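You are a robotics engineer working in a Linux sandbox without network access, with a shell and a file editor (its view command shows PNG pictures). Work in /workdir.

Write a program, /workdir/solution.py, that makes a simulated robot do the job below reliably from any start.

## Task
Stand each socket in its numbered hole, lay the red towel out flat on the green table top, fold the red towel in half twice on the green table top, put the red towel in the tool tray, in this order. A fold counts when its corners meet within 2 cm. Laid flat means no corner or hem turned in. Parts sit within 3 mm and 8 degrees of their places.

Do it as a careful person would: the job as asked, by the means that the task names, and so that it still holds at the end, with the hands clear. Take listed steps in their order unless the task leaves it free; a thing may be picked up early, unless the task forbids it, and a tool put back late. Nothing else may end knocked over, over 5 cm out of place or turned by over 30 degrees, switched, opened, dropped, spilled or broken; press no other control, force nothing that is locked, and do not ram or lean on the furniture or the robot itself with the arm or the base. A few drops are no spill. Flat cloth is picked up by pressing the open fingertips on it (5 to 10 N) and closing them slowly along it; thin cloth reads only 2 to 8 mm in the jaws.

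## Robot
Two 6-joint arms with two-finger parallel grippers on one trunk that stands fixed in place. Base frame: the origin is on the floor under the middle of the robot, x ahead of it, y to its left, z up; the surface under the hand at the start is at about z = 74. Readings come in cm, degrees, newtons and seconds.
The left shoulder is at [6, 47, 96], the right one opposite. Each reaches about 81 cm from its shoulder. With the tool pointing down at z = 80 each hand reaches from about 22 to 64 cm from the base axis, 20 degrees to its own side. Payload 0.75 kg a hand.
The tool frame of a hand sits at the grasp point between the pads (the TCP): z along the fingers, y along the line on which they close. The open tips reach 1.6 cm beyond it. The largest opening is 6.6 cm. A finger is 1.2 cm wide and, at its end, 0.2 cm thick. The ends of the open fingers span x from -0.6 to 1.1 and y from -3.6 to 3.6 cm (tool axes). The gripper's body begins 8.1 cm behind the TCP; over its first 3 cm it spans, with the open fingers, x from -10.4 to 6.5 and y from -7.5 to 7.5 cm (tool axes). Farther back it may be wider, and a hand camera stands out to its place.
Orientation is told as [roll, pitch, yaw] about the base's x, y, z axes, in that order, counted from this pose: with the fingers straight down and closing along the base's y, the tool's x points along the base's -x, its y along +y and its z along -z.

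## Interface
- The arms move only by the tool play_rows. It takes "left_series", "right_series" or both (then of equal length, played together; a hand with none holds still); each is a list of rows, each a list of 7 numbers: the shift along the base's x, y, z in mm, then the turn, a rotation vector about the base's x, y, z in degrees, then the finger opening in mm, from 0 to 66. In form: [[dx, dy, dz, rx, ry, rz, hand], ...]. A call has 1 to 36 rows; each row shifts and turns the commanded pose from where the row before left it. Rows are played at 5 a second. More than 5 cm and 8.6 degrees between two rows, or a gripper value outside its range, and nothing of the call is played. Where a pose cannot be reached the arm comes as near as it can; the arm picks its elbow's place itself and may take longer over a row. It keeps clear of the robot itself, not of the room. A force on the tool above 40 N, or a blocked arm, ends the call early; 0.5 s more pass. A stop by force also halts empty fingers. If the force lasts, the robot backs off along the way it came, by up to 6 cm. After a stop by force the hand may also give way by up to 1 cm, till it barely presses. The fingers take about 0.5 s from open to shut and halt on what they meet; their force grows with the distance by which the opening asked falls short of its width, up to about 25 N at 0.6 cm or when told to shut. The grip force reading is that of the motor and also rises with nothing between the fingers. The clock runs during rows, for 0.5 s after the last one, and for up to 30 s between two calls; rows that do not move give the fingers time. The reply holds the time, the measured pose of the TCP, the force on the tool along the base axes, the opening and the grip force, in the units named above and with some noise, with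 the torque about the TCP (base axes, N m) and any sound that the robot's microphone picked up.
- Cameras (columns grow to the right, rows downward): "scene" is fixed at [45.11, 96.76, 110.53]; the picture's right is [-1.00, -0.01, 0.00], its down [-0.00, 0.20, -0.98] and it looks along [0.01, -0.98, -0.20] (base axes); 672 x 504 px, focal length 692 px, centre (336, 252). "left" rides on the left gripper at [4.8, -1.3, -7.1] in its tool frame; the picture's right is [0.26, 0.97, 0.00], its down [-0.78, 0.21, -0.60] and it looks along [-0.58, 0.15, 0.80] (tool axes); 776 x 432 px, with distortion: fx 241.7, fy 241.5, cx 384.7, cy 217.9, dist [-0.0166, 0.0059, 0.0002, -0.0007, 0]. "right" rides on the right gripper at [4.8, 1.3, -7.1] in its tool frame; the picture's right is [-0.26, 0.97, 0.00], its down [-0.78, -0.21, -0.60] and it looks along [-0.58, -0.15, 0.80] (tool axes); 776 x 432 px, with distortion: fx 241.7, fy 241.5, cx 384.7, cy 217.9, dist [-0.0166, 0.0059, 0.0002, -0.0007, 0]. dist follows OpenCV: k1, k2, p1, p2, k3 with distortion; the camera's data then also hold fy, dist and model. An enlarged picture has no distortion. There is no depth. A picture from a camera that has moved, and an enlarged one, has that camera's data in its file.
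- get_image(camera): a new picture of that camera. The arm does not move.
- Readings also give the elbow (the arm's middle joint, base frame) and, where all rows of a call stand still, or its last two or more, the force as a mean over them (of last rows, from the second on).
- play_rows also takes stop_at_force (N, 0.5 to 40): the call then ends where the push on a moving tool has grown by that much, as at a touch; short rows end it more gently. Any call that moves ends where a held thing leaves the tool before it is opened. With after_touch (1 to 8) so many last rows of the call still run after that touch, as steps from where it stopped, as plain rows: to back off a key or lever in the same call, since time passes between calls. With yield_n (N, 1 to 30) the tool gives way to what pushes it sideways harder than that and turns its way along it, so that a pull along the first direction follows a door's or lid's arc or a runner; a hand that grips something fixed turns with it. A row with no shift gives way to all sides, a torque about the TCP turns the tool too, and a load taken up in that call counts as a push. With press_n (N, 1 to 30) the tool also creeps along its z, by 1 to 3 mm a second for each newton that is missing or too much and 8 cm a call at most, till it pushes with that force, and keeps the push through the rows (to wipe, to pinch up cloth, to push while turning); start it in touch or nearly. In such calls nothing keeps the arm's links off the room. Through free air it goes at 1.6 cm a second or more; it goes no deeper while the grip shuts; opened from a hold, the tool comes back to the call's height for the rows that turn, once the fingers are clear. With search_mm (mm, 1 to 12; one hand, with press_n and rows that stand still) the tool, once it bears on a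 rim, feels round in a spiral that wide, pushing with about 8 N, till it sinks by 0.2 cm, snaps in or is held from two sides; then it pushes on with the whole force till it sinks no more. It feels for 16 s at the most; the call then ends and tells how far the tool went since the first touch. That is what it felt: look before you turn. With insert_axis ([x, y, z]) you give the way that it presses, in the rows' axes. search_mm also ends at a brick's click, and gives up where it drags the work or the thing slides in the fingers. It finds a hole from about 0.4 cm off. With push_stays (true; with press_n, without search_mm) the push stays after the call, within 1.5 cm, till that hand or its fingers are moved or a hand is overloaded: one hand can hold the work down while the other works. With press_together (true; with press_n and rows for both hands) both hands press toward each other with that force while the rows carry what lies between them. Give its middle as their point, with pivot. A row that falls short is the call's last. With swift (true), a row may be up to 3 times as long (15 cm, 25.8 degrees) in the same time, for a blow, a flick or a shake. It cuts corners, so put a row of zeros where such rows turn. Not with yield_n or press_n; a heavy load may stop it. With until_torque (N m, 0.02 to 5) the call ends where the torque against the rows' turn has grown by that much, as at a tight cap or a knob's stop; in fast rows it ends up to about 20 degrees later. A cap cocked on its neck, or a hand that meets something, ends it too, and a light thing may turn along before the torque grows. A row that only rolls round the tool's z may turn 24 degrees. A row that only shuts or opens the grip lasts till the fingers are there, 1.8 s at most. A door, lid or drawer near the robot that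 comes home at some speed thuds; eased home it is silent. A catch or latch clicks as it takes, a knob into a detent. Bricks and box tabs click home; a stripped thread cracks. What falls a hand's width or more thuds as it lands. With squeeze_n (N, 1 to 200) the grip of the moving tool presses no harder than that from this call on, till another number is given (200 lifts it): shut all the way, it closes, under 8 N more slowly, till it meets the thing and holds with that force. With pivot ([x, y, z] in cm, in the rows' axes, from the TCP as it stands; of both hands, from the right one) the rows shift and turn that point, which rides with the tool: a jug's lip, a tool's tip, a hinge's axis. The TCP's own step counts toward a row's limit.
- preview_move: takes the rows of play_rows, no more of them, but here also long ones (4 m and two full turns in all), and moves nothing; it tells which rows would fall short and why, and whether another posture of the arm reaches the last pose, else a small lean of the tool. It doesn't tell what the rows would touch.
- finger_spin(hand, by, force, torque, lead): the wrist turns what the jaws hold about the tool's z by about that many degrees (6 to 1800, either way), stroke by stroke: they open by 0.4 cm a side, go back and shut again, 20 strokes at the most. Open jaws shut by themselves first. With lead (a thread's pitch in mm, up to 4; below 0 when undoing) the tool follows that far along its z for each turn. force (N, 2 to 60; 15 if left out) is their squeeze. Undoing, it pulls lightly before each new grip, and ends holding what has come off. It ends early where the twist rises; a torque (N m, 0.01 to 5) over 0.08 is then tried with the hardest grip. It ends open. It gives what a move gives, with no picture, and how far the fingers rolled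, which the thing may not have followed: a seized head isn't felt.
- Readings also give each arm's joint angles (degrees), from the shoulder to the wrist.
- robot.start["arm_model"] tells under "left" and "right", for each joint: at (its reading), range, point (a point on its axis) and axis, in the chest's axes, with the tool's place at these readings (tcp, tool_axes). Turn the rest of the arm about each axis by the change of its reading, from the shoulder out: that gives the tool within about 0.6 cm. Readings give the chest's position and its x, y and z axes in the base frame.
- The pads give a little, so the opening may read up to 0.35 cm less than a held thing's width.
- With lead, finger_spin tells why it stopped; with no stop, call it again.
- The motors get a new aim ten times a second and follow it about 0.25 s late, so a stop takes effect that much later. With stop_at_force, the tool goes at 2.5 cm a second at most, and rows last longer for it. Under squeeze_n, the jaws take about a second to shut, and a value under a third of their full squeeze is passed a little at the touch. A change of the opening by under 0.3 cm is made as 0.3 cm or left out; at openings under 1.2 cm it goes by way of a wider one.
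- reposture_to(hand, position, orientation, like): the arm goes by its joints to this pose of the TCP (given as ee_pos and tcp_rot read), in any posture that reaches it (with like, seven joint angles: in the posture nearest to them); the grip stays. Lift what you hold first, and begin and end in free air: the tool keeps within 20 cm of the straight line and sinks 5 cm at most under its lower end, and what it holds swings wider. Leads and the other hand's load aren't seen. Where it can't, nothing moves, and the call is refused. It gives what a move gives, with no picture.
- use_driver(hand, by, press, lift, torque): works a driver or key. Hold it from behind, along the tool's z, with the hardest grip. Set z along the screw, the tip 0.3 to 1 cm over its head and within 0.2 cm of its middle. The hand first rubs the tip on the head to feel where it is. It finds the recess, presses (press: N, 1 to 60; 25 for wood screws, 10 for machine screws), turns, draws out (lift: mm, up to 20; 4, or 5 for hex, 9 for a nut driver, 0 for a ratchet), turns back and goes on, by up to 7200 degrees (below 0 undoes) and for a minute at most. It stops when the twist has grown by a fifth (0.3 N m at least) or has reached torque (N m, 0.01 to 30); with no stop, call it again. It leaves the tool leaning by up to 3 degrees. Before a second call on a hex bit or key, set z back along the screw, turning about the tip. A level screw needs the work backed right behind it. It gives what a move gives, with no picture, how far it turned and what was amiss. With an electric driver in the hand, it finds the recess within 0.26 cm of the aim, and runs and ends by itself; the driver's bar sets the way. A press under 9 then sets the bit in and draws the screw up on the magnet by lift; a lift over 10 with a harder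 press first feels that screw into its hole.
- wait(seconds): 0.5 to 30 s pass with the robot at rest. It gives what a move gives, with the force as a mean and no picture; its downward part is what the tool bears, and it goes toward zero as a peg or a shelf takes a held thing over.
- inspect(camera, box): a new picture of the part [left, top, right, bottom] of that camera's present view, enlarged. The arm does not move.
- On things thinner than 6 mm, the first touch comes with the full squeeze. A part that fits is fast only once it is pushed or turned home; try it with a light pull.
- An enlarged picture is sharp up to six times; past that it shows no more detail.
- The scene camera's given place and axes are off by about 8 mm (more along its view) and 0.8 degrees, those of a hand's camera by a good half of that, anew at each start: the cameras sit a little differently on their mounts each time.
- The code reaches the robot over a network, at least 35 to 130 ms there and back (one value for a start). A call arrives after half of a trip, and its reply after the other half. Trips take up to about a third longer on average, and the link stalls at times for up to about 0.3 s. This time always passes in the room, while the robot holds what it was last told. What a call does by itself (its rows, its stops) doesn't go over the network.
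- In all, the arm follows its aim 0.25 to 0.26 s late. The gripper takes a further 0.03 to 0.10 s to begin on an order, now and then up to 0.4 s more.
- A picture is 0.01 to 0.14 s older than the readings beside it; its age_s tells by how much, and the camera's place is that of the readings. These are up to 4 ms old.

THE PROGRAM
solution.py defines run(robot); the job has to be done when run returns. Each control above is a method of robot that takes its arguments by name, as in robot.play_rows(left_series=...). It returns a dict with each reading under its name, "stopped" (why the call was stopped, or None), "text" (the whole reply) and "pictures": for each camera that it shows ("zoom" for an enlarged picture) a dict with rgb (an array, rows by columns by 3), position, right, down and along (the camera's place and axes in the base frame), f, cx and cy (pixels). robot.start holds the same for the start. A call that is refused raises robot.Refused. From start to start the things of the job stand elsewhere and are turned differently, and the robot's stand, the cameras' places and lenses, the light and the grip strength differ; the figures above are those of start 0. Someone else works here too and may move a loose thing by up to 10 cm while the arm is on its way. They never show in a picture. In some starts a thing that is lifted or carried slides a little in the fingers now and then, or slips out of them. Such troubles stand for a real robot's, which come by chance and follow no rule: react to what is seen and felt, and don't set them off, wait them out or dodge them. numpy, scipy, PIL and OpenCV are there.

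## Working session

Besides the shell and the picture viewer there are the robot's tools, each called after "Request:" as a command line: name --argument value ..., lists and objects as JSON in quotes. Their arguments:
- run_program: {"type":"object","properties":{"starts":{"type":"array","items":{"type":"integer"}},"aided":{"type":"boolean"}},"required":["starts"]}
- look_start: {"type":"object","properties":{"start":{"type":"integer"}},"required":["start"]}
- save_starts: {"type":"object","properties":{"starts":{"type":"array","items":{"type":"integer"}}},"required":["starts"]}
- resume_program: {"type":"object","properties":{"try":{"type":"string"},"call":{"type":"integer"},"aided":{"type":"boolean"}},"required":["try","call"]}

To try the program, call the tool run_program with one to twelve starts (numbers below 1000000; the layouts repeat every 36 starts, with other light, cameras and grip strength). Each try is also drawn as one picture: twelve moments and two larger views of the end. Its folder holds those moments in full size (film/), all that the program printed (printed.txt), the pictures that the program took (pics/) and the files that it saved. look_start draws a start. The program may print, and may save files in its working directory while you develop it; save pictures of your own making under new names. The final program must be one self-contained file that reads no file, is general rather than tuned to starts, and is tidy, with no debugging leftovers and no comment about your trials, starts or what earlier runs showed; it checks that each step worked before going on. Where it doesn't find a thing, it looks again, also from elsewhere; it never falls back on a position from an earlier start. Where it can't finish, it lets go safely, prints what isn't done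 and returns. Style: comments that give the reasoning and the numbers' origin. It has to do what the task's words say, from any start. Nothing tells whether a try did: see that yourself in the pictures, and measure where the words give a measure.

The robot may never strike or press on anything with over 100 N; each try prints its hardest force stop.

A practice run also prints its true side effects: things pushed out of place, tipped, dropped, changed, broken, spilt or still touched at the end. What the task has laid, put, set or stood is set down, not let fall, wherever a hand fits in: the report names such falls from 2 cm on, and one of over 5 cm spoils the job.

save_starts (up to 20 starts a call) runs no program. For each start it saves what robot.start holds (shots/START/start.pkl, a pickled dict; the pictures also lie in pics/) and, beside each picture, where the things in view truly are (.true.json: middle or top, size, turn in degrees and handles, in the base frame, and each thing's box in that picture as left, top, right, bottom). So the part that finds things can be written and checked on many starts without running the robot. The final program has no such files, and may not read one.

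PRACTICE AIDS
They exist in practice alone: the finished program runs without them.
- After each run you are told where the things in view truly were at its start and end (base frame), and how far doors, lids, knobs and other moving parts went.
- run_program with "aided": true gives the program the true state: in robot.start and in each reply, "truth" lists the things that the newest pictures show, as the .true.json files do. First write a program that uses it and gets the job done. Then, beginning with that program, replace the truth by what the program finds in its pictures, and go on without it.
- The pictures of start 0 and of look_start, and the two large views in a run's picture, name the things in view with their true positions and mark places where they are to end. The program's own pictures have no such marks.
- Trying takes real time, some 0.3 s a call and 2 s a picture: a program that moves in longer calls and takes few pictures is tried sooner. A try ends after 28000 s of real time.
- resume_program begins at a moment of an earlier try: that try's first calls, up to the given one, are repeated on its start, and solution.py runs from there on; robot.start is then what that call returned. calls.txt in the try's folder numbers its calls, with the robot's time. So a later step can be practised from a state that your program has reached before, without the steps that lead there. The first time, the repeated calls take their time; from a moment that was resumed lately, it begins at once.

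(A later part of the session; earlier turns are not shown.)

```bash
cd /workdir/dev && cat p1_core.py p5_main.py hooks.py
```

```text
"""Sockets into their block; then the towel: laid flat, folded twice and put in the tray.

Lengths are in cm in the base frame and angles in radians, unless a name says otherwise.
"""
import itertools

import cv2
import numpy as np
from scipy import ndimage, optimize
from scipy.spatial.transform import Rotation

TABLE = 74.0                  # height of the table top (robot description)
UP = np.array([0.0, 0.0, 1.0])
DEG = np.pi / 180
FULL_OPEN = 6.6               # largest opening of the jaws
TIP = 1.6                     # the fingertips reach this far beyond the TCP


class Trouble(Exception):
    """A step cannot be done; the message says which."""


# ---------------------------------------------------------------------------- geometry

def turn(vector):
    """Rotation matrix of a rotation vector."""
    return cv2.Rodrigues(np.asarray(vector, float))[0]


def turn_of(matrix):
    """Rotation vector of a rotation matrix."""
    return Rotation.from_matrix(matrix).as_rotvec()


def about_y(angle):
    c, s = np.cos(angle), np.sin(angle)
    return np.array([[c, 0, s], [0, 1, 0], [-s, 0, c]])


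def about_z(angle):
    c, s = np.cos(angle), np.sin(angle)
    return np.array([[c, -s, 0], [s, c, 0], [0, 0, 1]])


def hand_axes(heading, tilt=0.0):
    """Tool axes with level jaws, the fingers leaning from straight down by tilt toward heading."""
    return about_z(heading) @ about_y(np.pi - tilt)


def wrap(angle):
    return (angle + np.pi) % (2 * np.pi) - np.pi


def norm(vector):
    return np.linalg.norm(vector, axis=-1)


def unit(vector):
    return vector / np.maximum(norm(vector), 1e-9)[..., None]


def direction(angle):
    return np.array([np.cos(angle), np.sin(angle)])


def bearing(vector):
    return np.arctan2(vector[1], vector[0])


def left_of(vector):
    return np.array([-vector[1], vector[0]])


def at_height(points, z):
    """Points of the plan view (x, y), given the height z."""
    points = np.asarray(points, float)[..., :2]
    return np.concatenate([points, np.full(points.shape[:-1] + (1,), z)], -1)


def between(a, b, share):
    """The pose that lies this share of the way from pose a to pose b; a pose is (place, axes)."""
    return a[0] + share * (b[0] - a[0]), turn(share * turn_of(b[1] @ a[1].T)) @ a[1]


# ---------------------------------------------------------------------------- arms

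# Link lengths and the crank in the upper arm, from the joint points of arm_model.
UPPER_ARM, FOREARM, HAND, CRANK = 30.585, 30.0, 19.97, 11.23 * DEG
MOVING_JOINTS = [0, 1, 3, 4, 5, 6]      # the third of the seven joints that are read is a dummy
# Half the dead band of each joint: a joint that turns back stands still until its aim has moved
# by twice this. Measured by stepping the tool to and fro and comparing aim and reading.
DEAD_BAND = np.array([0.12, 0.5, 0.45, 0.05, 0.12, 0.05]) * DEG
# To lift the arm, the shoulder needs this much more for each cm that the hand is out.
LIFT_BAND = np.array([0, 0.03, 0, 0, 0, 0]) * DEG
# Corners of the hand in the tool's axes, from the robot description: the bases of the fingers,
# the bracket on its back, the camera, and the wrist.
HAND_CORNERS = np.array([[x, side * y, z] for side in (-1, 1) for x, y, z in (
    (-1.5, 7.0, -8.1), (1.5, 7.0, -8.1), (-1.5, 7.0, -11.1), (1.5, 7.0, -11.1), (-10.4, 2.5, -8.1),
    (-10.4, 2.5, -13.0), (6.5, 3.5, -7.0), (6.5, 3.5, -11.1), (4.0, 4.0, -22.0), (-4.0, 4.0, -22.0))])
# The same parts as balls of 4 cm radius, for keeping the two hands apart.
HAND_BALLS = np.array([[0, 0, -1], [0, 3.5, -9.5], [0, -3.5, -9.5], [-7, 0, -10.5], [3, 0, -9], [0, 0, -15], [0, 0, -20]])


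def hand_points(pose, opening):
    """Points that mark out the hand, on lines from its two fingertips (which come first) to its corners."""
    tips = np.array([[0, side * opening / 2, TIP] for side in (-1, 1)] * 10)
    return pose[0] + np.linspace(tips, HAND_CORNERS, 6).reshape(-1, 3) @ pose[1].T


class Arm:
    """Kinematics of one arm. Its joint readings are off by constant angles, and its camera sits
    a little off its given place; calibrate() finds both, and all poses here are true ones."""

    def __init__(self, name, start):
        model = start["arm_model"][name]
        self.name = name
        self.side = 1 if name == "left" else -1
        self.shoulder = np.array(model["point"][1]) + start["chest position"]
        self.range = np.array(model["range"])[MOVING_JOINTS] * DEG
        # The left arm counts its three rolling joints the other way round.
        self.signs = np.array([-self.side, 1, 1, -self.side, 1, -self.side])
        self.read = np.array(model["at"])[MOVING_JOINTS] * DEG * self.signs
        place, axes = self.forward(self.read)
        picture = start["pictures"][name]
        self.given_mount = (axes.T @ (picture["position"] - place), axes.T @ picture_axes(picture))
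        self.balance = colour_balance(picture["rgb"])
        self.errors = np.zeros(12)      # joint offsets, then shift and turn of the camera
        self.lead = np.zeros(6)         # how far each joint's aim is ahead of the joint
        self.asked = FULL_OPEN
        self.opening = start[name + "_opening"]
        self.squeeze = 0.0
        self.force = np.zeros(3)  # dev

    def forward(self, q):
        upper, fore = q[1] + CRANK, q[1] + q[2]
        out = UPPER_ARM * np.sin(upper) + FOREARM * np.sin(fore)
        up = UPPER_ARM * np.cos(upper) + FOREARM * np.cos(fore)
        axes = about_z(q[0]) @ about_y(fore) @ about_z(q[3]) @ about_y(q[4]) @ about_z(q[5])
        wrist = self.shoulder + [out * np.cos(q[0]), out * np.sin(q[0]), up]
        return wrist + HAND * axes[:, 2], axes

    def inverse(self, pose, near=None):
        """Joint angles with the elbow up; a pose out of reach gives a straight elbow."""
        place, axes = pose
        wrist = place - HAND * axes[:, 2] - self.shoulder
        span = norm(wrist)
        bend = np.arccos(np.clip((span ** 2 - UPPER_ARM ** 2 - FOREARM ** 2)
                                 / (2 * UPPER_ARM * FOREARM), -1, 1))
        upper = (np.arctan2(np.hypot(wrist[0], wrist[1]), wrist[2])
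                 - np.arctan2(FOREARM * np.sin(bend), UPPER_ARM + FOREARM * np.cos(bend)))
        waist = bearing(wrist)
        m = (about_z(waist) @ about_y(upper + bend)).T @ axes
        q = np.array([waist, upper - CRANK, bend + CRANK, np.arctan2(m[1, 2], m[0, 2]),
                      np.arccos(np.clip(m[2, 2], -1, 1)), np.arctan2(m[2, 1], -m[2, 0])])
        if near is None:
            return q
        # The wrist has a second, flipped posture; an arm under way stays in the nearer one.
        flipped = q * [1, 1, 1, 1, -1, 1] + [0, 0, 0, np.pi, 0, np.pi]
        return near + min(wrap(q - near), wrap(flipped - near), key=norm)

    def margin(self, pose):
        """The angle by which the joints stay inside their useful ranges at this pose. The elbow
        keeps 14 degrees off straight and the wrist 15, as small steps need large turns there."""
        q = self.inverse(pose) - self.errors[:6]
        low, high = self.range.T.copy()
        low[2], low[4] = CRANK + 14 * DEG, 15 * DEG
        low[3], high[3] = -100 * DEG, 100 * DEG
        return min((q - low).min(), (high - q).min()) - 2 * DEG

    def pose(self):
        return self.forward(self.read + self.errors[:6])

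    def tip(self):
        place, axes = self.pose()
        return place + TIP * axes[:, 2]

    def camera(self, read, errors=None):
        errors = self.errors if errors is None else errors
        place, axes = self.forward(read + errors[:6])
        shift, mount = self.given_mount
        return place + axes @ (shift + errors[6:9]), axes @ turn(errors[9:]) @ mount

    def radial(self, point):
        """The heading from the shoulder to a point."""
        return bearing(np.asarray(point)[:2] - self.shoulder[:2])

    def within_band(self, lead, joints):
        out = norm(self.forward(joints)[0][:2] - self.shoulder[:2])
        return np.clip(lead, -DEAD_BAND - LIFT_BAND * out, DEAD_BAND)

    def take(self, reply, aim=None):
        """Note a reply's readings. aim: the last row's joint angles and their lead."""
        name = self.name
        axes = Rotation.from_euler("xyz", reply[name + "_tcp_rot"], degrees=True).as_matrix()
        coarse = np.array(reply[name + "_joint angles"])[MOVING_JOINTS] * DEG * self.signs
        fine = self.inverse((np.array(reply[name + "_ee_pos"]), axes @ hand_axes(0)), coarse)
        # The pose is read more finely than the joints, but fixes them badly near a singularity.
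        read = fine if np.abs(fine - coarse).max() < 0.4 * DEG else coarse
        joints, lead = aim or (self.read, self.lead)
        # A joint that has followed its aim is at the edge of its band, wherever it came to rest.
        followed = (read - self.read) * np.sign(lead) > 0.15 * DEG
        lead = np.where(followed & (np.abs(lead) >= DEAD_BAND), lead, joints + lead - read)
        if "commanded pose is now the measured one" in (reply.get("stopped") or ""):
            lead = np.zeros(6)
        self.lead, self.read = self.within_band(lead, read), read
        self.opening, self.squeeze = reply[name + "_opening"], reply[name + "_gripper_force"]
        self.force = np.array(reply[name + "_wrist_force"])  # dev

    def rows(self, poses):
        """Rows that lead through these poses, each joint's aim led across its dead band."""
        path = [self.read]
        for pose in poses:
            path.append(self.inverse(pose, path[-1] + self.errors[:6]) - self.errors[:6])
        # A joint is worth leading across its band only where it has a tenth of a degree to go.
        moving = np.ptp(path, axis=0) > 0.1 * DEG
        lead, rows = self.lead, []
        before = self.forward(self.read + lead)
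        for joints, goal in zip(path, path[1:]):
            lead = self.within_band(lead + 20 * moving * (goal - joints), goal)
            after = self.forward(goal + lead)
            rows.append((np.r_[10 * (after[0] - before[0]), turn_of(after[1] @ before[1].T) / DEG], (goal, lead)))
            before = after
        return rows

    def steered(self, point, target, axes):
        """The pose near axes that takes a point of the hand (in the tool's axes) to target with
        the elbow still. In a short way down the elbow hardly turns, so its dead band would show in
        full as a side step; the wrist, with half the band and half the lever, stands in for it."""
        joints = self.read + self.errors[:6]

        def pose(steps):
            return self.forward(joints + np.insert(steps, 2, 0))

        def misfit(steps):
            place, turned = pose(steps)
            return np.r_[(place + turned @ point - target) / 0.01, turn_of(turned @ axes.T) / DEG]

        return pose(optimize.least_squares(misfit, np.zeros(5)).x)

    def dipped(self, pose, depth):
        """The pose that lies depth lower by a turn of the shoulder alone."""
        return self.forward(self.inverse(pose) + [0, depth / norm(pose[0][:2] - self.shoulder[:2]), 0, 0, 0, 0])

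    def by_joints(self, goal):
        """Waypoints to a pose on which every joint turns evenly, so that the wrist is never straight."""
        start = self.pose()
        poses = map(self.forward, np.linspace(self.inverse(start), self.inverse(goal), 5)[1:])
        return [(at_height(place, max(place[2], min(start[0][2], goal[0][2]))), axes) for place, axes in poses]


class Rig:
    """The robot: moves, grips and pictures, all in true poses."""

    def __init__(self, robot):
        self.robot = robot
        self.left, self.right = Arm("left", robot.start), Arm("right", robot.start)
        self.arms = (self.left, self.right)
        self.wall = -np.inf             # y of the wall at the table's right end, once it is seen
        self.front = None               # x of the table's near edge, likewise

    def wall_gap(self, pose):
        return (pose[0] + HAND_CORNERS @ pose[1].T)[:, 1].min() - self.wall

    def fits(self, arm, *poses):
        """How freely an arm takes these poses: its least margin, where a cm beyond the first to
        the wall counts like 5 degrees in a joint. Below zero it cannot take them."""
        return min(min(arm.margin(pose), (self.wall_gap(pose) - 1) * 5 * DEG) for pose in poses)

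    @staticmethod
    def hand_gap(left, right):
        a, b = (place + HAND_BALLS @ axes.T for place, axes in (left, right))
        return norm(a[:, None] - b).min() - 8

    def way(self, start, goal, height):
        """Waypoints that rise to height, cross over, keeping off the wall, and come down."""
        ends = [(at_height(place, max(place[2], height)), axes) for place, axes in (start, goal)]
        across = [between(*ends, share) for share in np.linspace(0, 1, 7)]
        across[1:-1] = [(place + [0, max(0, 1.5 - self.wall_gap((place, axes))), 0], axes) for place, axes in across[1:-1]]
        return across + [goal]

    def travel(self, arm, goal, height=84.0, **options):
        return self.go(arm, *self.way(arm.pose(), goal, height), **options)

    def play(self, rows, openings, **options):
        """Play rows ({arm: [(step, aim), ...]}) with an opening for each; True if none stopped."""
        count = len(next(iter(rows.values())))
        for first in range(0, count, 36):
            part = slice(first, first + 36)
            series = {arm.name + "_series": [[*map(float, step), 10 * float(opening)] for
                                             (step, _), opening in zip(rows[arm][part], openings[arm][part])]
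                      for arm in rows}
            reply = self.robot.play_rows(**series, **options)
            for arm in self.arms:
                arm.take(reply, rows[arm][part][-1][1] if arm in rows else None)
            for arm in rows:
                arm.asked = openings[arm][part][-1]
            if reply["stopped"]:
                return False
        return True

    def move(self, paths, speed=16.0, openings=None, rest=0, **options):
        """Move arms together along their waypoints ({arm: [pose, ...]}, equally many), at up to
        speed (cm/s), easing in and out; then stand for rest rows."""
        paths = {arm: [arm.pose()] + list(path) for arm, path in paths.items()}
        # Legs are timed by the slower hand; 30 degrees a second stays inside a row's limit.
        legs = np.max([[max(norm(b[0] - a[0]) / speed, norm(turn_of(b[1] @ a[1].T)) / (30 * DEG))
                        for a, b in zip(path, path[1:])] for path in paths.values()], axis=0)
        marks = np.r_[0, np.cumsum(legs + 1e-6)]
        count = int(np.ceil(marks[-1] * 5))
        pace = np.ones(1) if count <= 1 else np.r_[0.5, np.ones(count - 1), 0.35]
        where = np.interp(np.cumsum(pace) / pace.sum() * marks[-1], marks, np.arange(len(marks)))
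        where = np.r_[where, np.full(rest, where[-1])]
        legs = np.minimum(where.astype(int), len(marks) - 2)
        rows = {arm: arm.rows([between(path[i], path[i + 1], w - i) for i, w in zip(legs, where)])
                for arm, path in paths.items()}
< truncated lines 316-331 >
...2 * within for arm, goal in goals.items())

    def jaws(self, openings, **options):
        """Stand still and take the jaws through these openings ({arm: [cm, ...]})."""
        rows = {arm: [(np.zeros(6), None)] * len(steps) for arm, steps in openings.items()}
        return self.play(rows, openings, **options)

    def unwind(self, arm, pose):
        """If an arm's wrist has flipped over, go to a pose in the usual posture."""
        if abs(arm.read[3]) > 120 * DEG or arm.read[4] < 0:
            joints = arm.inverse(pose) - arm.errors[:6]
            place, axes = arm.forward(joints)
            reply = self.robot.reposture_to(
                hand=arm.name, position=place.tolist(), like=np.insert(joints * arm.signs / DEG, 2, 0).tolist(),
                orientation=Rotation.from_matrix(axes @ hand_axes(0).T).as_euler("xyz", degrees=True).tolist())
            for each in self.arms:
                each.take(reply)

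    def look(self, arm):
        return View(self.robot.get_image(camera=arm.name)["pictures"][arm.name], arm)


def within_row_limits(rows):
    """Split the rows that would pass the limit of 5 cm and 8.6 degrees."""
    split = {arm: [] for arm in rows}
    for group in zip(*rows.values()):
        parts = 1 + int(max(max(norm(step[:3]) / 49, norm(step[3:]) / 8.5) for step, _ in group))
        for arm, (step, aim) in zip(rows, group):
            split[arm] += [(step / parts, aim)] * parts
    return split


# ---------------------------------------------------------------------------- pictures

def picture_axes(picture):
    u, _, vt = np.linalg.svd(np.array([picture["right"], picture["down"], picture["along"]]).T)
    return u @ vt


def hsv(rgb):
    """Hue in degrees (-180 to 180, red at 0), saturation and brightness (0 to 1)."""
    smooth = cv2.GaussianBlur(rgb.astype(np.float32) / 255, (0, 0), 0.7)
    hue, saturation, value = cv2.split(cv2.cvtColor(smooth, cv2.COLOR_RGB2HSV))
    return np.where(hue > 180, hue - 360, hue), saturation, value


def colour_balance(rgb):
    """Gains that undo a camera's colour cast, by giving the table top one fixed green."""
    hue, saturation, value = hsv(rgb)
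    table = (hue > 75) & (saturation > 0.2) & (value > 0.15)
    if table.mean() < 0.01:
        return np.ones(3)
    return np.array([0.70, 1.0, 0.76]) / np.median(rgb[table] / np.maximum(rgb[table][:, 1:2], 1), axis=0)


class Plan:
    """A grid over the table, onto which pictures are redrawn as if seen from straight above.
    Rows run along x and columns along y."""

    def __init__(self, low, high, cell):
        self.low, self.cell = np.array(low, float), cell
        self.points = np.stack(np.meshgrid(np.arange(low[0], high[0], cell),
                                           np.arange(low[1], high[1], cell), indexing="ij"), -1)

    @classmethod
    def around(cls, centre, radius, cell):
        return cls(np.asarray(centre)[:2] - radius, np.asarray(centre)[:2] + radius, cell)

    def place(self, row_column):
        return self.low + self.cell * np.asarray(row_column, float)

    def sample(self, image, points):
        index = (np.asarray(points)[..., :2] - self.low) / self.cell
        return ndimage.map_coordinates(image.astype(np.float32), np.moveaxis(index, -1, 0), order=1)


class View:
    """A hand camera's picture. It keeps the joint readings, so its pose follows the calibration."""

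    def __init__(self, picture, arm):
        self.arm, self.rgb, self.opening = arm, picture["rgb"], arm.opening
        self.focal = np.array([picture["f"], picture.get("fy", picture["f"])])
        self.centre = np.array([picture["cx"], picture["cy"]])
        self.dist = np.array(picture.get("dist", np.zeros(5)), float)
        self.read = arm.read

    def pose(self):
        return self.arm.camera(self.read)

    def pixels(self, points):
        """Where points appear; those behind the camera are put far outside the picture."""
        place, axes = self.pose()
        local = (points - place) @ axes
        depth = np.maximum(local[..., 2], 1e-3)
        x, y = local[..., 0] / depth, local[..., 1] / depth
        r2 = np.minimum(x * x + y * y, 6)
        k1, k2, p1, p2, k3 = self.dist
        gain = 1 + r2 * (k1 + r2 * (k2 + r2 * k3))
        bent = np.stack([x * gain + 2 * p1 * x * y + p2 * (r2 + 2 * x * x),
                         y * gain + 2 * p2 * x * y + p1 * (r2 + 2 * y * y)], -1)
        return np.where(local[..., 2:] > 0.5, bent * self.focal + self.centre, -1e4)

    def sights(self, pixels):
        """Lines of sight through pixels, in the camera's axes, with depth 1."""
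        matrix = np.array([[self.focal[0], 0, self.centre[0]], [0, self.focal[1], self.centre[1]], [0, 0, 1]])
        flat = cv2.undistortPoints(np.array(pixels, float).reshape(-1, 1, 2), matrix, self.dist)
        return at_height(flat.reshape(-1, 2), 1.0)

    def from_above(self, plan, z, image=None):
        """The picture (or an image of its size) redrawn on the level z."""
        pixels = self.pixels(at_height(plan.points, z)).astype(np.float32)
        return cv2.remap(self.rgb if image is None else image, pixels, None, cv2.INTER_LINEAR)

    def sees(self, plan, z, slant):
        """Which points of a plan lie no farther out than slant times the camera's height over z."""
        camera = self.pose()[0]
        return norm(plan.points - camera[:2]) < slant * (camera[2] - z)

    def colours(self):
        return hsv(self.rgb * self.arm.balance)

    def green(self):
        hue, saturation, value = self.colours()
        return ((hue > 75) | (hue < -175)) & (saturation > 0.16) & (value > 0.07)

    def red(self):
        hue, saturation, value = self.colours()
        return (hue > -25) & (hue < 17) & (saturation > 0.35) & (value > 0.06)


def disc(radius):
    size = 2 * int(round(radius)) + 1
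    return cv2.getStructuringElement(cv2.MORPH_ELLIPSE, (size, size))


# ---------------------------------------------------------------------------- calibration

def table_marks(view):
    """Stains of the table top in a view: their places, lines of sight and SIFT descriptors."""
    camera = view.pose()[0]
    # Beyond 2.4 times the camera's height (25 degrees above the table) the stains smear.
    reach = min(2.4 * (camera[2] - TABLE), 50)
    plan = Plan.around(camera, reach, 0.15)
    green = view.from_above(plan, TABLE, view.green().astype(np.uint8))
    green = cv2.morphologyEx(green, cv2.MORPH_CLOSE, disc(3)) & (norm(plan.points - camera[:2]) < reach)
    green = cv2.erode(green, disc(4))
    weight = green.astype(np.float32)
    light = np.log(view.from_above(plan, TABLE)[..., 1].astype(np.float32) + 5)
    # Taking out the local mean takes out shadows and the exposure.
    light -= cv2.blur(light * weight, (35, 35)) / (cv2.blur(weight, (35, 35)) + 1e-3)
    image = np.clip(128 + 400 * light * weight, 0, 255).astype(np.uint8)
    keys, descriptors = cv2.SIFT_create(1200, contrastThreshold=0.02).detectAndCompute(image, green)
    if len(keys) < 12:
        return None
    places = plan.place([key.pt[::-1] for key in keys])
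    return places, view.sights(view.pixels(at_height(places, TABLE))), descriptors


def shared_marks(a, b):
    """Lines of sight of up to 60 stains that two views both show."""
    pairs = np.array([(m.queryIdx, m.trainIdx) for m, n in cv2.BFMatcher().knnMatch(a[2], b[2], k=2)
                      if m.distance < 0.8 * n.distance]).reshape(-1, 2)
    # 6 degrees of error in both views part a stain's two places by less than 14 cm.
    pairs = pairs[norm(a[0][pairs[:, 0]] - b[0][pairs[:, 1]]) < 14]
    if len(pairs) < 12:
        return None
    _, good = cv2.findHomography(a[0][pairs[:, 0]], b[0][pairs[:, 1]], cv2.RANSAC, 0.25)
    if good is None or good.sum() < 12:
        return None
    pairs = pairs[good.ravel() > 0]
    pairs = pairs[np.linspace(0, len(pairs) - 1, min(60, len(pairs))).astype(int)]
    return a[1][pairs[:, 0]], b[1][pairs[:, 1]]


class Calibration:
    """Finds both arms' errors: with the right ones, every stain of the table top lies at one and
    the same place in all pictures that show it."""

    # Expected sizes of the errors, from the robot description: joints, camera shift, camera turn.
    SPREAD = np.tile([3 * DEG] * 6 + [0.6] * 3 + [0.5 * DEG] * 3, 2)

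    def __init__(self, rig):
        self.arms, self.views, self.marks, self.links = rig.arms, [], [], []
        self.doubt = np.diag(self.SPREAD ** 2)

    def add(self, view):
        marks = table_marks(view)
        if marks is None:
            return
        for other, known in enumerate(self.marks):
            shared = shared_marks(marks, known)
            if shared is not None:
                self.links.append((len(self.views), other, *shared))
        self.views.append(view)
        self.marks.append(marks)

    def misfit(self, errors):
        """In pixels, how far each stain seen in one view falls from where the other view has it."""
        own = dict(zip(self.arms, errors.reshape(2, 12)))
        poses = [view.arm.camera(view.read, own[view.arm]) for view in self.views]
        misses = []
        for i, j, a, b in self.links:
            for (p, axes), (q, other_axes), here, there in ((poses[i], poses[j], a, b), (poses[j], poses[i], b, a)):
                rays = here @ axes.T
                local = (p + rays * (TABLE - p[2]) / rays[:, 2:] - q) @ other_axes
                misses.append(local[:, :2] / local[:, 2:] - there[:, :2])
        return np.concatenate(misses) * self.views[0].focal[0]

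    def solve(self):
        """Gauss-Newton steps that trust large misses less and less; gives the median miss."""
        if not self.links:
            return np.inf
        errors = np.concatenate([arm.errors for arm in self.arms])
        for _ in range(10):
            miss = self.misfit(errors)
            scale = max(1.0, 2 * np.median(norm(miss)))
            weight = np.repeat(1 / (1 + (norm(miss) / scale) ** 2), 2)
            slopes = np.array([(self.misfit(errors + step) - miss).ravel() / 1e-3
                               for step in np.diag(1e-3 * self.SPREAD)])
            normal = (slopes * weight) @ slopes.T + np.eye(24)
            step = np.linalg.solve(normal, slopes @ (weight * miss.ravel()) + errors / self.SPREAD)
            errors = errors - step * self.SPREAD
            if np.abs(step).max() < 0.01:
                break
        for arm, own in zip(self.arms, errors.reshape(2, 12)):
            arm.errors = own
        self.doubt = np.linalg.inv(normal) * np.outer(self.SPREAD, self.SPREAD)
        return np.median(norm(self.misfit(errors)))
from p4_towel import *  # dev


# ---------------------------------------------------------------------------- the whole job

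STEPS = ("stand the sockets in their holes", "lay the towel out flat", "fold the towel twice", "put the towel in the tray")


def work(rig):
    """Do the job, and yield how many of its steps stand done whenever that changes.
    A fold that has gone wrong is opened again, and the towel is begun anew."""
    sockets = Sockets(rig, survey(rig))
    sockets.run()
    note('SOCKETS DONE astray', sockets.home - sockets.block[:2])  # dev
    towel = Towel(rig, sockets.tray, sockets.block)
    towel.limit = CLOCK[0] + LIMIT  # dev
    yield 1
    towel.look(-14)
    for attempt in itertools.count():
        towel.lay_flat()
        yield 2
        if towel.fold_twice(slack=0.1 * attempt):
            yield 3
            if towel.put_away():
                yield 4
                return
        yield 1


def stand_clear(rig):
    """Set down whatever a hand still holds, open both hands and lift them away."""
    for arm in rig.arms:
        if arm.asked < HOLDS < arm.opening:
            rig.go(arm, shifted(arm.pose(), (TABLE + 1 - arm.tip()[2]) * UP), speed=2.5, stop_at_force=12)
            rig.jaws({arm: [min(arm.opening + 2, FULL_OPEN)] * 2})
    rig.move({arm: [shifted(arm.pose(), max(TABLE + 12 - arm.tip()[2], 0) * UP)] for arm in rig.arms})
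    rig.move({arm: arm.by_joints(looking(arm, (36, 30 * arm.side, 102))) for arm in rig.arms},
             openings=dict.fromkeys(rig.arms, FULL_OPEN))


def run(robot):
    rig, done = Rig(robot), 0
    try:
        for done in work(rig):
            pass
        print("Done: the sockets stand in their holes, and the towel lies folded in the tray.")
    except (Trouble, robot.Refused) as trouble:
        print("Stopped: %s. Not done: %s." % (trouble, "; ".join(STEPS[done:])))
    finally:
        stand_clear(rig)
from p1_core import *  # dev

import pickle, time, os, sys, traceback
np.set_printoptions(precision=2, suppress=True, linewidth=220)
LOG = []; T0 = time.time(); CLOCK = [0.0, 0]; TRUTH = {}
def note(*a):
    a = ['%.2f' % x if isinstance(x, (float, np.floating)) else x for x in a]
    with open('notes.txt', 'a') as f: print('[c%d t%.0f w%.0f]' % (CLOCK[1], CLOCK[0], time.time() - T0), *a, file=f)
class Recorder:
    def __init__(s, robot):
        s.robot = robot; s.start = robot.start; s.Refused = robot.Refused; s.last = robot.start
        LOG.append(('start', {}, robot.start))
        for t in robot.start.get('truth', []): TRUTH[t['name']] = t
    def __getattr__(s, name):
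        def call(**k):
            r = getattr(s.robot, name)(**k); CLOCK[1] += 1
            if 't' in r: CLOCK[0] = r['t']
            if 'left_ee_pos' in r: s.last = r
            for t in r.get('truth', []): TRUTH[t['name']] = t
            q = dict(r)
            if r.get('pictures'): q['pictures'] = {c: {d: e for d, e in p.items() if d != 'rgb'} for c, p in r['pictures'].items()}
            LOG.append((name, k, q))
            if r.get('stopped'): note('STOPPED', r['stopped'])
            for key in r:
                if 'out of reach' in key or 'sound' in key: note('KEY', key, r[key])
            return r
        return call
def tw(tag):
    t = TRUTH.get('red towel')
    if not t: return None
    if tag: note(tag, *[(k, v) if k not in ('own_corners', 'lies_open', 'top_z') else v for k, v in t.items() if k not in ('name', 'box', 'corners', 'centre')])
    return np.array(t['own_corners'])
STATE = {}
def keep(tag, thing):
    STATE[(CLOCK[1], tag)] = pickle.dumps(thing)
def dump():
    pickle.dump(LOG, open('log.pkl', 'wb')); pickle.dump(STATE, open('state.pkl', 'wb'))
def harness(job):
    def run(robot):
        try: job(Recorder(robot))
        except Exception: note(traceback.format_exc()); print(traceback.format_exc()[-600:])
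        dump(); print('calls', CLOCK[1], 't', CLOCK[0], 'wall %.0f' % (time.time() - T0))
    return run
def label(place):
    c = tw(None)
    if c is None: return None
    d = np.linalg.norm(c[:, :2] - place, axis=1)
    return int(d.argmin()) if d.min() < 2.5 else None
def meet(tag):
    c = tw(None)
    if c is None: return
    z = c[:, 2]; c = c[:, :2]
    note('MEET', tag, 'a', c[0] - c[1], c[3] - c[2], 'b', c[0] - c[3], c[1] - c[2], 'max', np.linalg.norm(c[:, None] - c, axis=-1).max(), 'z', z)
```

```bash
cd /workdir/dev && cat p4_towel.py | head -420
```

```text
from p3_sockets import *  # dev


# ---------------------------------------------------------------------------- seeing the towel

CLOTH = TABLE + 0.15                # the top of one flat layer
FLAT = np.array([29.3, 39.3])       # depth and width of the flat towel's outline, measured in pictures
CLOTH_PLAN = Plan((20, -64), (90, 46), 0.15)


def cloth_and_bare(view):
    """Which cells of the plan a view shows red, and which it shows as table, tray or block."""
    free, (hue, saturation, value) = unhidden(view), view.colours()
    other = view.green() | ((hue > 24) & (saturation > 0.4) & (value > 0.15))
    return [(view.from_above(CLOTH_PLAN, CLOTH, np.float32(mask & free)) > 0.5) & view.sees(CLOTH_PLAN, TABLE, 1.6)
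            for mask in (view.red(), other)]


def blurred(image, weight, cells):
    """An image's local mean over the cells that have weight."""
    weight = np.float32(weight)
    return cv2.GaussianBlur(image * weight, (0, 0), cells) / (cv2.GaussianBlur(weight, (0, 0), cells) + 1e-6)


def quadrilateral(line):
    """The corners where the four straight sides of a line meet, as [left, right][near, far]."""
    corners = cv2.boxPoints(cv2.minAreaRect(line.astype(np.float32))).astype(float)
    for within in (3.0, 1.2, 0.8):
        sides = []
        for a, b in zip(corners, np.roll(corners, -1, 0)):
            along, off = own(np.r_[(a + b) / 2, bearing(b - a)], line).T
            points = line[(np.abs(off) < within) & (np.abs(along) < 0.42 * norm(b - a))]
            fit = cv2.fitLine(np.float32(points if len(points) > 8 else [a, b]), cv2.DIST_L1, 0, 0.01, 0.01).ravel()
            sides.append(np.r_[left_of(fit[:2]), -left_of(fit[:2]) @ fit[2:]])
        meets = np.cross(np.roll(sides, 1, 0), sides)
        corners = meets[:, :2] / (meets[:, 2:] + 1e-9)
    return np.array([side[np.argsort(side[:, 0])] for side in corners[np.argsort(-corners[:, 1])].reshape(2, 2, 2)])


class Tip:
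    """A point of the outline that sticks out; oddness tells how unlike a free corner it looks."""

    def __init__(self, index, place, inward, oddness):
        self.index, self.place, self.inward, self.oddness = index, place, inward, oddness


class Outline:
    """The towel as it lies, or the part of it in a region of the plan. It covers what no view shows bare."""

    STEP = 0.25     # between the points of the line

    def __init__(self, views, region=True):
        plan = CLOTH_PLAN
        red, bare = zip(*map(cloth_and_bare, views))
        cloth = np.any(red, 0) & ~np.any(bare, 0) & region
        cloth = cv2.morphologyEx(np.uint8(cloth), cv2.MORPH_CLOSE, disc(2))
        contour = max(cv2.findContours(cloth, cv2.RETR_EXTERNAL, cv2.CHAIN_APPROX_NONE)[0], key=cv2.contourArea, default=None)
        self.area = 0 if contour is None else cv2.contourArea(contour) * plan.cell ** 2
        if self.area < 60:      # a third of the tightest heap
            raise Trouble("the towel was not found")
        self.mask = cv2.drawContours(np.zeros_like(cloth), [contour], -1, 1, -1)
        self.middle = plan.points[self.mask > 0].mean(0)
        line = ndimage.gaussian_filter1d(plan.place(contour[:, 0, ::-1]), 1.0, axis=0, mode="wrap")
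        line = np.r_[line, line[:1]]
        length = np.r_[0, np.cumsum(norm(np.diff(line, axis=0)))]
        self.line = np.stack([np.interp(np.arange(0, length[-1], self.STEP), length, each) for each in line.T], -1)
        self.corners = quadrilateral(self.line)
        outward, leftward = self.corners[:, 1] - self.corners[:, 0], self.corners[0] - self.corners[1]
        self.depths, self.widths = norm(outward), norm(leftward)
        self.outward, self.leftward = unit(outward.sum(0)), unit(leftward.sum(0))
        self.dent = norm(self.corners[:, :, None] - self.line).min(-1).max()
        self.ripple = self.shading(views, red)

    def shading(self, views, reds):
        """How much the brightness varies within a cm: by 1% on a flat layer, by 5 to 15% on folds."""
        inside, total, count = cv2.erode(self.mask, disc(3)) > 0, 0, 0
        for view, red in zip(views, reds):
            seen = inside & (cv2.erode(cv2.morphologyEx(np.uint8(red), cv2.MORPH_CLOSE, disc(6)), disc(2)) > 0)
            light = np.log(view.from_above(CLOTH_PLAN, CLOTH).astype(np.float32).sum(2) + 15)
            total, count = total + seen * np.abs(blurred(light, seen, 1.5) - blurred(light, seen, 5)), count + seen
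        return blurred(np.float32(total / np.maximum(count, 1)), count > 0, 7)

    def roughness(self, points):
        """About 0 on flat cloth and 2 on a bunch."""
        return np.log(CLOTH_PLAN.sample(self.ripple, points).mean() / 0.015 + 0.2)

    def bends(self, span):
        """At each point of the outline, the inner angle between chords of this length, and the way in."""
        steps = int(span / self.STEP)
        ahead, behind = (unit(np.roll(self.line, k, 0) - self.line) for k in (-steps, steps))
        angle = (bearing(behind.T) - bearing(ahead.T)) % (2 * np.pi)
        return angle / DEG, direction(bearing(ahead.T) + angle / 2).T

    def tips(self):
        """A free corner is square both close by and farther off, and lies flat."""
        (angle, inward), (wide, _) = self.bends(3.0), self.bends(6.0)
        return [Tip(i, self.line[i], inward[i], (min(abs(angle[i] - 95), 40) + min(abs(wide[i] - 92), 40)) / 40
                    + 0.3 * self.roughness(self.line[i] + np.outer(np.arange(1, 7), inward[i])))
                for i in np.flatnonzero((angle == ndimage.minimum_filter1d(angle, 17, mode="wrap")) & (angle < 150))]

    def promise(self, a, b):
        """How likely two tips are to be the ends of one hem, as log odds: the outline between them
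        is then flat, has no kinks and is as long as a side. Fitted to some 3000 pairs of tips."""
        count = len(self.line)
        first, last = min((a.index, b.index), (b.index, a.index), key=lambda ends: (ends[1] - ends[0]) % count)
        arc = (first + np.arange((last - first) % count + 1)) % count
        length, chord = norm(np.diff(self.line[np.r_[arc[::8], last]], axis=0)).sum(), norm(a.place - b.place)
        kinks = self.bends(3.0)[0][arc[10:-10]] - 180
        odds = (4.5 - a.oddness - b.oddness - 1.2 * self.roughness(self.line[arc]) - 0.4 * min(np.abs(FLAT - 0.8 - length).min(), 5)
                - 0.03 * min(np.abs(kinks).max(), 60) - 0.05 * max(kinks.max() - 40, 0) - 1.5 * max(chord - 41, 0))
        # Only a long hem leaves the towel lying crosswise, where there is room for all of it.
        return odds + np.interp(self.area, [800, 1000], [0, 2]) * (chord > 34)

    def measures(self, depth, width, dent):
        """Whether the outline is a full rectangle, with its sides along x and along y within these limits."""
        return self.dent < dent and all(low < size < high for sizes, (low, high) in
                                        ((self.depths, depth), (self.widths, width)) for size in sizes)

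    def is_flat(self, slack=0.4):
        """Square corners show a dent of 0.6 to 0.9, as the picture rounds them. One that is turned in
        by a step of the weave shows 1.3, and a turned hem takes more than 1 off a side."""
        return (self.area > (0.986 - 0.04 * slack) * FLAT.prod()
                and self.measures((28.55 - slack, 31), (38.55 - slack, 41), 1.0 + slack))

    def is_strip(self, slack=0.0):
        """Layers that miss each other by 2 cm make the outline 1 cm deeper across the fold; along
        it, they make it 1 to 2 cm wider and notch its corners."""
        return self.measures((13.8 - slack, 15.45 + slack), (38.2 - 2 * slack, 40.15 + slack), 1.3 + slack)

    def is_quarter(self, slack=0.0):
        """Likewise for the second fold, whose bend takes up 0.2 of the width."""
        return self.measures((13.3 - slack, 16.2 + slack), (18.2 - slack, 20.3 + slack), 1.5 + slack)

    def is_doubled(self):
        """A neat rectangle of little more than half the towel's area has two layers or more."""
        return self.area < 0.58 * FLAT.prod() and self.dent < 2.5 and self.area > 0.92 * self.depths.mean() * self.widths.mean()

    def side(self, facing):
        """The two ends and the outward normal of the side that faces most nearly this way."""
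        sides = [(self.corners[:, 1], self.outward), (self.corners[:, 0], -self.outward),
                 (self.corners[0], self.leftward), (self.corners[1], -self.leftward)]
        return max(sides, key=lambda side: side[1] @ facing)

    def has_moved(self, view):
        """Whether a later view shows bare table well inside the outline."""
        return (cloth_and_bare(view)[1] & (cv2.erode(self.mask, disc(6)) > 0)).sum() * CLOTH_PLAN.cell ** 2 > 6


# ---------------------------------------------------------------------------- grips on cloth

MIDDLE = 1.0                # y on which the towel is worked, clear of the tray and the block
HAND_GAP = 3.5              # the robot itself stops hands that are within 1.3 by hand_gap()
# How wide the jaws start: at a corner as wide as they can, which holds best. The cloth bends
# in steps of about 2.1, so for a fold they start just wide enough for a ridge of one step a side.
CORNER_PINCH, FOLD_PINCH, EDGE_PINCH = 6.3, 5.0, 4.8
# At an edge of two layers, the inner finger stands 0.4 higher than the table. Level jaws catch only
# the upper layer, then; rolled by this much, the outer finger reaches the table and catches both.
BOTH_LAYERS = 7 * DEG
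HOLDS = 0.1                 # one layer reads 0.17 in the jaws, and none reads 0
FIRM = 15.0                 # N; the full squeeze reads 20 to 33


def tipped(tip, axes):
    """The pose that has the fingertips at tip."""
    return tip - TIP * axes[:, 2], axes


def shifted(pose, shift):
    return pose[0] + shift, pose[1]


def reaching(arm, tip, heading, tilt):
    """A pose in free air with the fingertips at tip. The hand has this heading and tilt, and then
    leans away from the shoulder, or swings toward the arm's own line, as little as it must."""
    tip = np.array(tip, float)
    radial = arm.radial(tip)
    out, poses = at_height(left_of(direction(radial)), 0), []
    for lean, swing in sorted(itertools.product(np.arange(-30, 71, 2.5) * DEG, np.arange(0, 61, 15) * DEG),
                              key=lambda turns: abs(turns[0]) + 1.5 * turns[1]):
        poses.append(tipped(tip, turn(-lean * out) @ hand_axes(heading + swing * np.sign(wrap(radial - heading)), tilt)))
        if arm.margin(poses[-1]) > 3 * DEG:
            return poses[-1]
    return max(poses, key=arm.margin)


def reaching_look(arm, place, roll):
    """A pose for looking down from a place, leaning out as little as it must."""
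    poses = [looking(arm, place, tilt, roll) for tilt in range(-5, 65, 5)]
    return next((pose for pose in poses if arm.margin(pose) > 8 * DEG), poses[-1])


class Grip:
    """A pinch, the fingertips width apart either side of place. gather is the way that the hand goes
    as the jaws close: the finger toward the towel's bulk then stands still. roll lowers the other one."""

    def __init__(self, arm, place, heading, tilt, width, gather, cost=0.0):
        self.arm, self.place, self.heading, self.tilt = arm, place, heading, tilt
        self.width, self.gather, self.cost, self.roll = width, gather, cost, 0.0

    def way(self):
        """The way in space that the hand goes as the jaws close, with the lower fingertip on the table."""
        return at_height(self.gather, -np.sin(self.roll) * self.width / 2)

    def pose(self, height, gathered=0.0):
        """The pose with the lower fingertip at this height."""
        axes = turn(self.roll * np.cross(at_height(unit(self.gather), 0), UP)) @ hand_axes(self.heading, self.tilt)
        return tipped(at_height(self.place, TABLE + height - self.way()[2]) + gathered * self.way(), axes)

    def margin(self):
        return min(self.arm.margin(self.pose(*at)) for at in ((-1.8, 0), (-1.8, 1), (4, 1)))

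    def holding_at(self, place, height, spin=0.0):
        return reaching(self.arm, at_height(place, TABLE + height), self.heading + spin, self.tilt)

    def turned(self, spin):
        return Grip(self.arm, self.place, self.heading + spin, self.tilt, self.width, about_z(spin)[:2, :2] @ self.gather)

    def undoing(self, place):
        """The grip that undoes this one at a place. It starts a little toward the bulk, which lays
        the corner outward, and is tilted, or else swung, as little as the reach needs."""
        radial, grips = self.arm.radial(place), []
        for share, tilt in itertools.product(np.linspace(1, 0, 9), sorted(np.arange(0, 36, 5) * DEG, key=lambda t: abs(t - self.tilt))):
            heading = radial + share * wrap(self.heading - radial)
            grips.append(Grip(self.arm, place + 0.6 * self.gather, heading, tilt, self.width, -1.9 * self.gather))
            if grips[-1].margin() > 0:
                return grips[-1]
        return max(grips, key=Grip.margin)


class Hands:
    """Pinching, carrying and laying cloth, with one hand or both."""

    def __init__(self, rig, tray, block):
        self.rig, self.tray, self.block = rig, tray, block

    # ------------------------------------------------------------ choosing grips

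    def unobstructed(self, grip):
        """Whether a grip keeps off the table's edge, the wall, the tray's rim and the block with its sockets."""
        points = hand_points(grip.pose(0), grip.width)
        near = ((np.abs(beyond(self.tray, TRAY_SIZE, points)) < 1.5) & (points[:, 2] < TRAY_RIM + 1)
                | (beyond(self.block, BLOCK_SIZE, points) < 1.5) & (points[:, 2] < BLOCK_TOP + SOCKET_HEIGHT))
        return points[:2, 0].min() > self.rig.front + 0.5 and self.rig.wall_gap(grip.pose(0)) > 1 and not near.any()

    def grips_at(self, arm, place, across, width, gathers=False, cost=0.0, least_tilt=0.0):
        """The grips that an arm can take at a place, closing along the angle across; the best come first."""
        found = []
        for side in (-1, 1):
            swing = wrap(across + side * np.pi / 2 - arm.radial(place))
            for tilt in np.arange(least_tilt, 36 * DEG, 5 * DEG) if abs(swing) < 120 * DEG else ():
                grip = Grip(arm, place, arm.radial(place) + swing, tilt, width, gathers * width / 2 * direction(across),
                            cost + 0.5 * tilt + 0.2 * abs(swing))
                if grip.margin() > 0 and self.unobstructed(grip):
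                    found.append(grip)
                    break
        return sorted(found, key=lambda grip: grip.cost)

    def corner_grips(self, arm, tip, least_tilt=0.0):
        """Grips with the outer finger just inside a corner, best closing along its diagonal: a ridge
        along a hem would tuck the whole hem in."""
        found = []
        for off in np.arange(-45, 46, 15) * DEG:
            across = bearing(tip.inward) + off
            place = tip.place + 1.7 * tip.inward + CORNER_PINCH / 2 * direction(across)
            found += self.grips_at(arm, place, across, CORNER_PINCH, True, 2 * abs(off), least_tilt)
        return sorted(found, key=lambda grip: grip.cost)

    def edge_grips(self, arm, edge, normal, width=EDGE_PINCH):
        """The best grip, if any, with the outer finger just off an edge, which it pushes up against the inner one."""
        return self.grips_at(arm, edge - (width / 2 - 0.8) * normal, bearing(-normal), width, True)[:1]

    def pair(self, choices, end):
        """The best two grips that the hands can take together, carry side by side and undo at x = end,
        keeping apart. choices(arm, least_tilt) gives a hand's grips; tilting parts the hands' backs."""
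        rig = self.rig
        pairs = [two for tilt in (0, 20 * DEG, 30 * DEG) for two in itertools.product(*[choices(arm, tilt) for arm in rig.arms])]
        for a, b in sorted(pairs, key=lambda two: two[0].cost + two[1].cost):
            line = a.place + a.gather - b.place - b.gather
            spin, half = wrap(np.pi / 2 - bearing(line)), max(norm(line) - 1, 16) / 2
            side_by_side = [(grip.turned(spin), MIDDLE + grip.arm.side * half) for grip in (a, b)]

            def key_poses():
                yield [grip.pose(0, 1) for grip in (a, b)]
                yield from zip(*[grip.arm.by_joints(grip.pose(6)) for grip in (a, b)])
                for x, height in ((rig.front - 3, 20), (45, 20), (65, 25), (end, 3)):
                    yield [grip.holding_at((x, y), height) for grip, y in side_by_side]
                yield [grip.undoing(np.array([end, y])).pose(0) for grip, y in side_by_side]

            if (all(-150 * DEG < grip.arm.side * grip.heading < 70 * DEG for grip, _ in side_by_side)
                    and all(rig.hand_gap(*two) > HAND_GAP for two in key_poses())):
                return [a, b]
        return None

    # ------------------------------------------------------------ taking hold and letting go

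    def holding(self, grips):
        return all(grip.arm.opening > HOLDS for grip in grips)

    def hover(self, grips, outline):
        """Bring the open hands over their grips; True if the towel still lies as it did."""
        rig, arms = self.rig, [grip.arm for grip in grips]
        ways = {arm: arm.by_joints(looking(arm, (36, 32 * arm.side, 100))) for arm in rig.arms}
        ways.update({grip.arm: grip.arm.by_joints(grip.holding_at(grip.place, 9)) for grip in grips})
        rig.move(ways, speed=20, openings={grip.arm: grip.width for grip in grips}, rest=1)
        there = all(norm(grip.arm.tip()[:2] - grip.place) < 2.5 for grip in grips)
        moved = any(outline.has_moved(rig.look(arm)) for arm in arms)
        if moved or not there: note('HOVER', there, moved)  # dev
        return there and not moved

    def press_down(self, grips, force):
        """Press the fingertips on the table; gives how far each hand is held back. The shoulder is a
        spring, of 19000 / reach^2 N for each cm. It alone is aimed lower, so the jaws stay level."""
        depths = {grip.arm: force * norm(grip.place - grip.arm.shoulder[:2]) ** 2 / 19000 for grip in grips}
        self.rig.move({grip.arm: [grip.arm.dipped(grip.pose(0.2 + 0.8 * np.sin(grip.tilt)), depths[grip.arm])] for grip in grips},
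                      speed=3, rest=1)
        return depths

    def ease_off(self, depths, height):
        """Take the pressure off, and rise by height."""
        self.rig.move({arm: [shifted(arm.dipped(arm.pose(), -depth), height * UP)] for arm, depth in depths.items()}, speed=5)

    def slide_jaws(self, grips, openings):
        """Take the jaws through openings, while the hands go their gathering way in step with them."""
        shares = np.abs(np.subtract(openings, grips[0].arm.asked)) / grips[0].width
        self.rig.play({grip.arm: grip.arm.rows([shifted(grip.arm.pose(), share * grip.way()) for share in shares])
                       for grip in grips}, {grip.arm: openings for grip in grips})

    def pinch(self, grips, force):
        """Press the open fingertips on the cloth and close them along it; True if all hold."""
        rig = self.rig
        rig.move({grip.arm: [grip.pose(3)] for grip in grips}, speed=8)
        rig.move({grip.arm: [grip.pose(1.2)] for grip in grips}, speed=5)
        depths = self.press_down(grips, force)
        for grip in grips:  # dev
            grip.log = dict(arm=grip.arm.name, call=CLOCK[1], tilt=round(grip.tilt / DEG), short=depths[grip.arm], off=grip.arm.tip() - at_height(grip.place, TABLE), heading=grip.heading, place=grip.place, before=tw(None), press=force, gather=grip.gather)  # dev
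        self.slide_jaws(grips, [*np.linspace(grips[0].width, 1.4, 7)[1:], 0.0, 0.0])
        for grip in grips: grip.log.update(shut=grip.arm.opening, shuttip=grip.arm.tip(), shutc=tw(None))  # dev
        self.ease_off(depths, 0.3)
        for grip in grips: grip.log.update(tries=[(grip.arm.opening, grip.arm.squeeze)], eased=grip.arm.tip())  # dev
        # Jaws that the table's friction has halted keep a weak squeeze until they are told to shut anew.
        for slack in (0.1, 0.4, 0.4):
            weak = [grip.arm for grip in grips if grip.arm.squeeze < FIRM and self.holding([grip])]
            if weak:
                rig.jaws({arm: [max(arm.opening + slack, 0.35), 0.0, 0.0] for arm in weak})
                for grip in grips: grip.arm in weak and grip.log['tries'].append((grip.arm.opening, grip.arm.squeeze))  # dev
        for grip in grips: grip.log.update(lifted=grip.arm.opening, corners=tw(None))  # dev
        note('pinch', *[(g.log['arm'], int(g.heading / DEG), g.log['tilt'], g.log['shut'], g.log['lifted'], g.arm.squeeze) for g in grips], force, *[g.log['tries'] for g in grips]); tw('pinched')  # dev
        for grip in grips: keep('grip' + grip.arm.name, grip.log)  # dev
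        return self.holding(grips)

    def unpinch(self, grips):
        """Undo the pinches: press on the table and open the jaws along it, which draws each ridge flat."""
        grips = [grip.undoing(grip.arm.tip()[:2]) for grip in grips]
        self.rig.move({grip.arm: [grip.pose(0.8)] for grip in grips}, speed=5)
        depths = self.press_down(grips, 4.0)
        tw('pressed')  # dev
        self.slide_jaws(grips, [*np.linspace(1.0, grips[0].width, 6), grips[0].width])
        tw('opened')  # dev
        self.ease_off(depths, 4)
        self.lift_off(grips)

    def let_go(self, grips):
        """Open the jaws where they are: a fold's ridge is to stay."""
        self.rig.jaws({grip.arm: [2.0, 4.0] for grip in grips})
        self.rig.move({grip.arm: [shifted(grip.arm.pose(), 4 * UP)] for grip in grips}, speed=5)
        self.lift_off(grips)

    def lift_off(self, grips):
        tw('left')  # dev
        self.rig.move({grip.arm: [grip.holding_at(grip.arm.tip(), 12)] for grip in grips}, speed=15)

    def give_up(self, grips):
        """Lower whatever the hands still hold to the table, well inside its edge, and let go."""
        rig, held = self.rig, [grip for grip in grips if self.holding([grip])]
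        low = max(grip.arm.tip()[2] for grip in grips) < TABLE + 8
        if len(held) == 1 and not low:
            return self.trail(held[0])
        if held and not low:
            self.carry(held, [[grip.holding_at((np.clip(grip.arm.tip()[0], rig.front + 14, 54), grip.arm.tip()[1]), height)
                               for height in (8, 2.5)] for grip in held], speed=10)
        if held:
            self.unpinch(held)
        self.lift_off(grips)

    # ------------------------------------------------------------ carrying and laying

    def carry(self, grips, ways, **options):
        """Take the grips along their ways ([pose, ...] for each); True if the towel came along."""
        return self.rig.move({grip.arm: way for grip, way in zip(grips, ways)}, **options) and self.holding(grips)

    def lay(self, grips, ends, toward, stops):
        """Take the grips through stops, each a way short of their ends and a height."""
        def through(stops, **options):
            return self.carry(grips, [[grip.holding_at(end - short * toward, height) for short, height in stops]
                                      for grip, end in zip(grips, ends)], **options)

        # The hands' lean changes along the way, so it is worked out anew for every 5 cm.
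        way = np.concatenate([np.linspace(a, b, 2 + int(norm(np.subtract(b, a)) / 5))[1:] for a, b in zip(stops, stops[1:-1])])
        held = through(stops[:1], speed=12, rest=3)
        tw('hanging')  # dev
        held = held and through(way, speed=9) and through(stops[-1:], speed=4)
        tw('down')  # dev
        return held

    def drag_over_edge(self, grips, ends, hanging, height):
        """Let the cloth hang down past the table's near edge and drag it up over that edge: its hem
        never has to land on end, and what still hangs keeps the rest taut."""
        run = np.mean(ends, 0)[0] - self.rig.front + 3.5
        return self.lay(grips, ends, np.array([1, 0]),
                        [(run, hanging + 2.5), (run, hanging - 5), (run - 5, hanging - 6), (2, height + 1.2), (0, height)])

    def touch_down(self, grips, ends, toward, hanging, run, height):
        """Land the hem at a flat angle, so that it trails, and lay the rest behind the hands. Where the
        run is shorter than the cloth, a step back half way takes up the rest in a soft pleat."""
        pleat = max(hanging + 4 - run, 0) / 2
        half = (run - 7 - pleat) / 2
        return self.lay(grips, ends, toward,
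                        [(run, hanging + 2), (run - 7, hanging - 2.5), (half, (hanging + pleat) / 2),
                         (half + pleat, (hanging - pleat) / 2), (2, height + 1.2), (0, height)])
```

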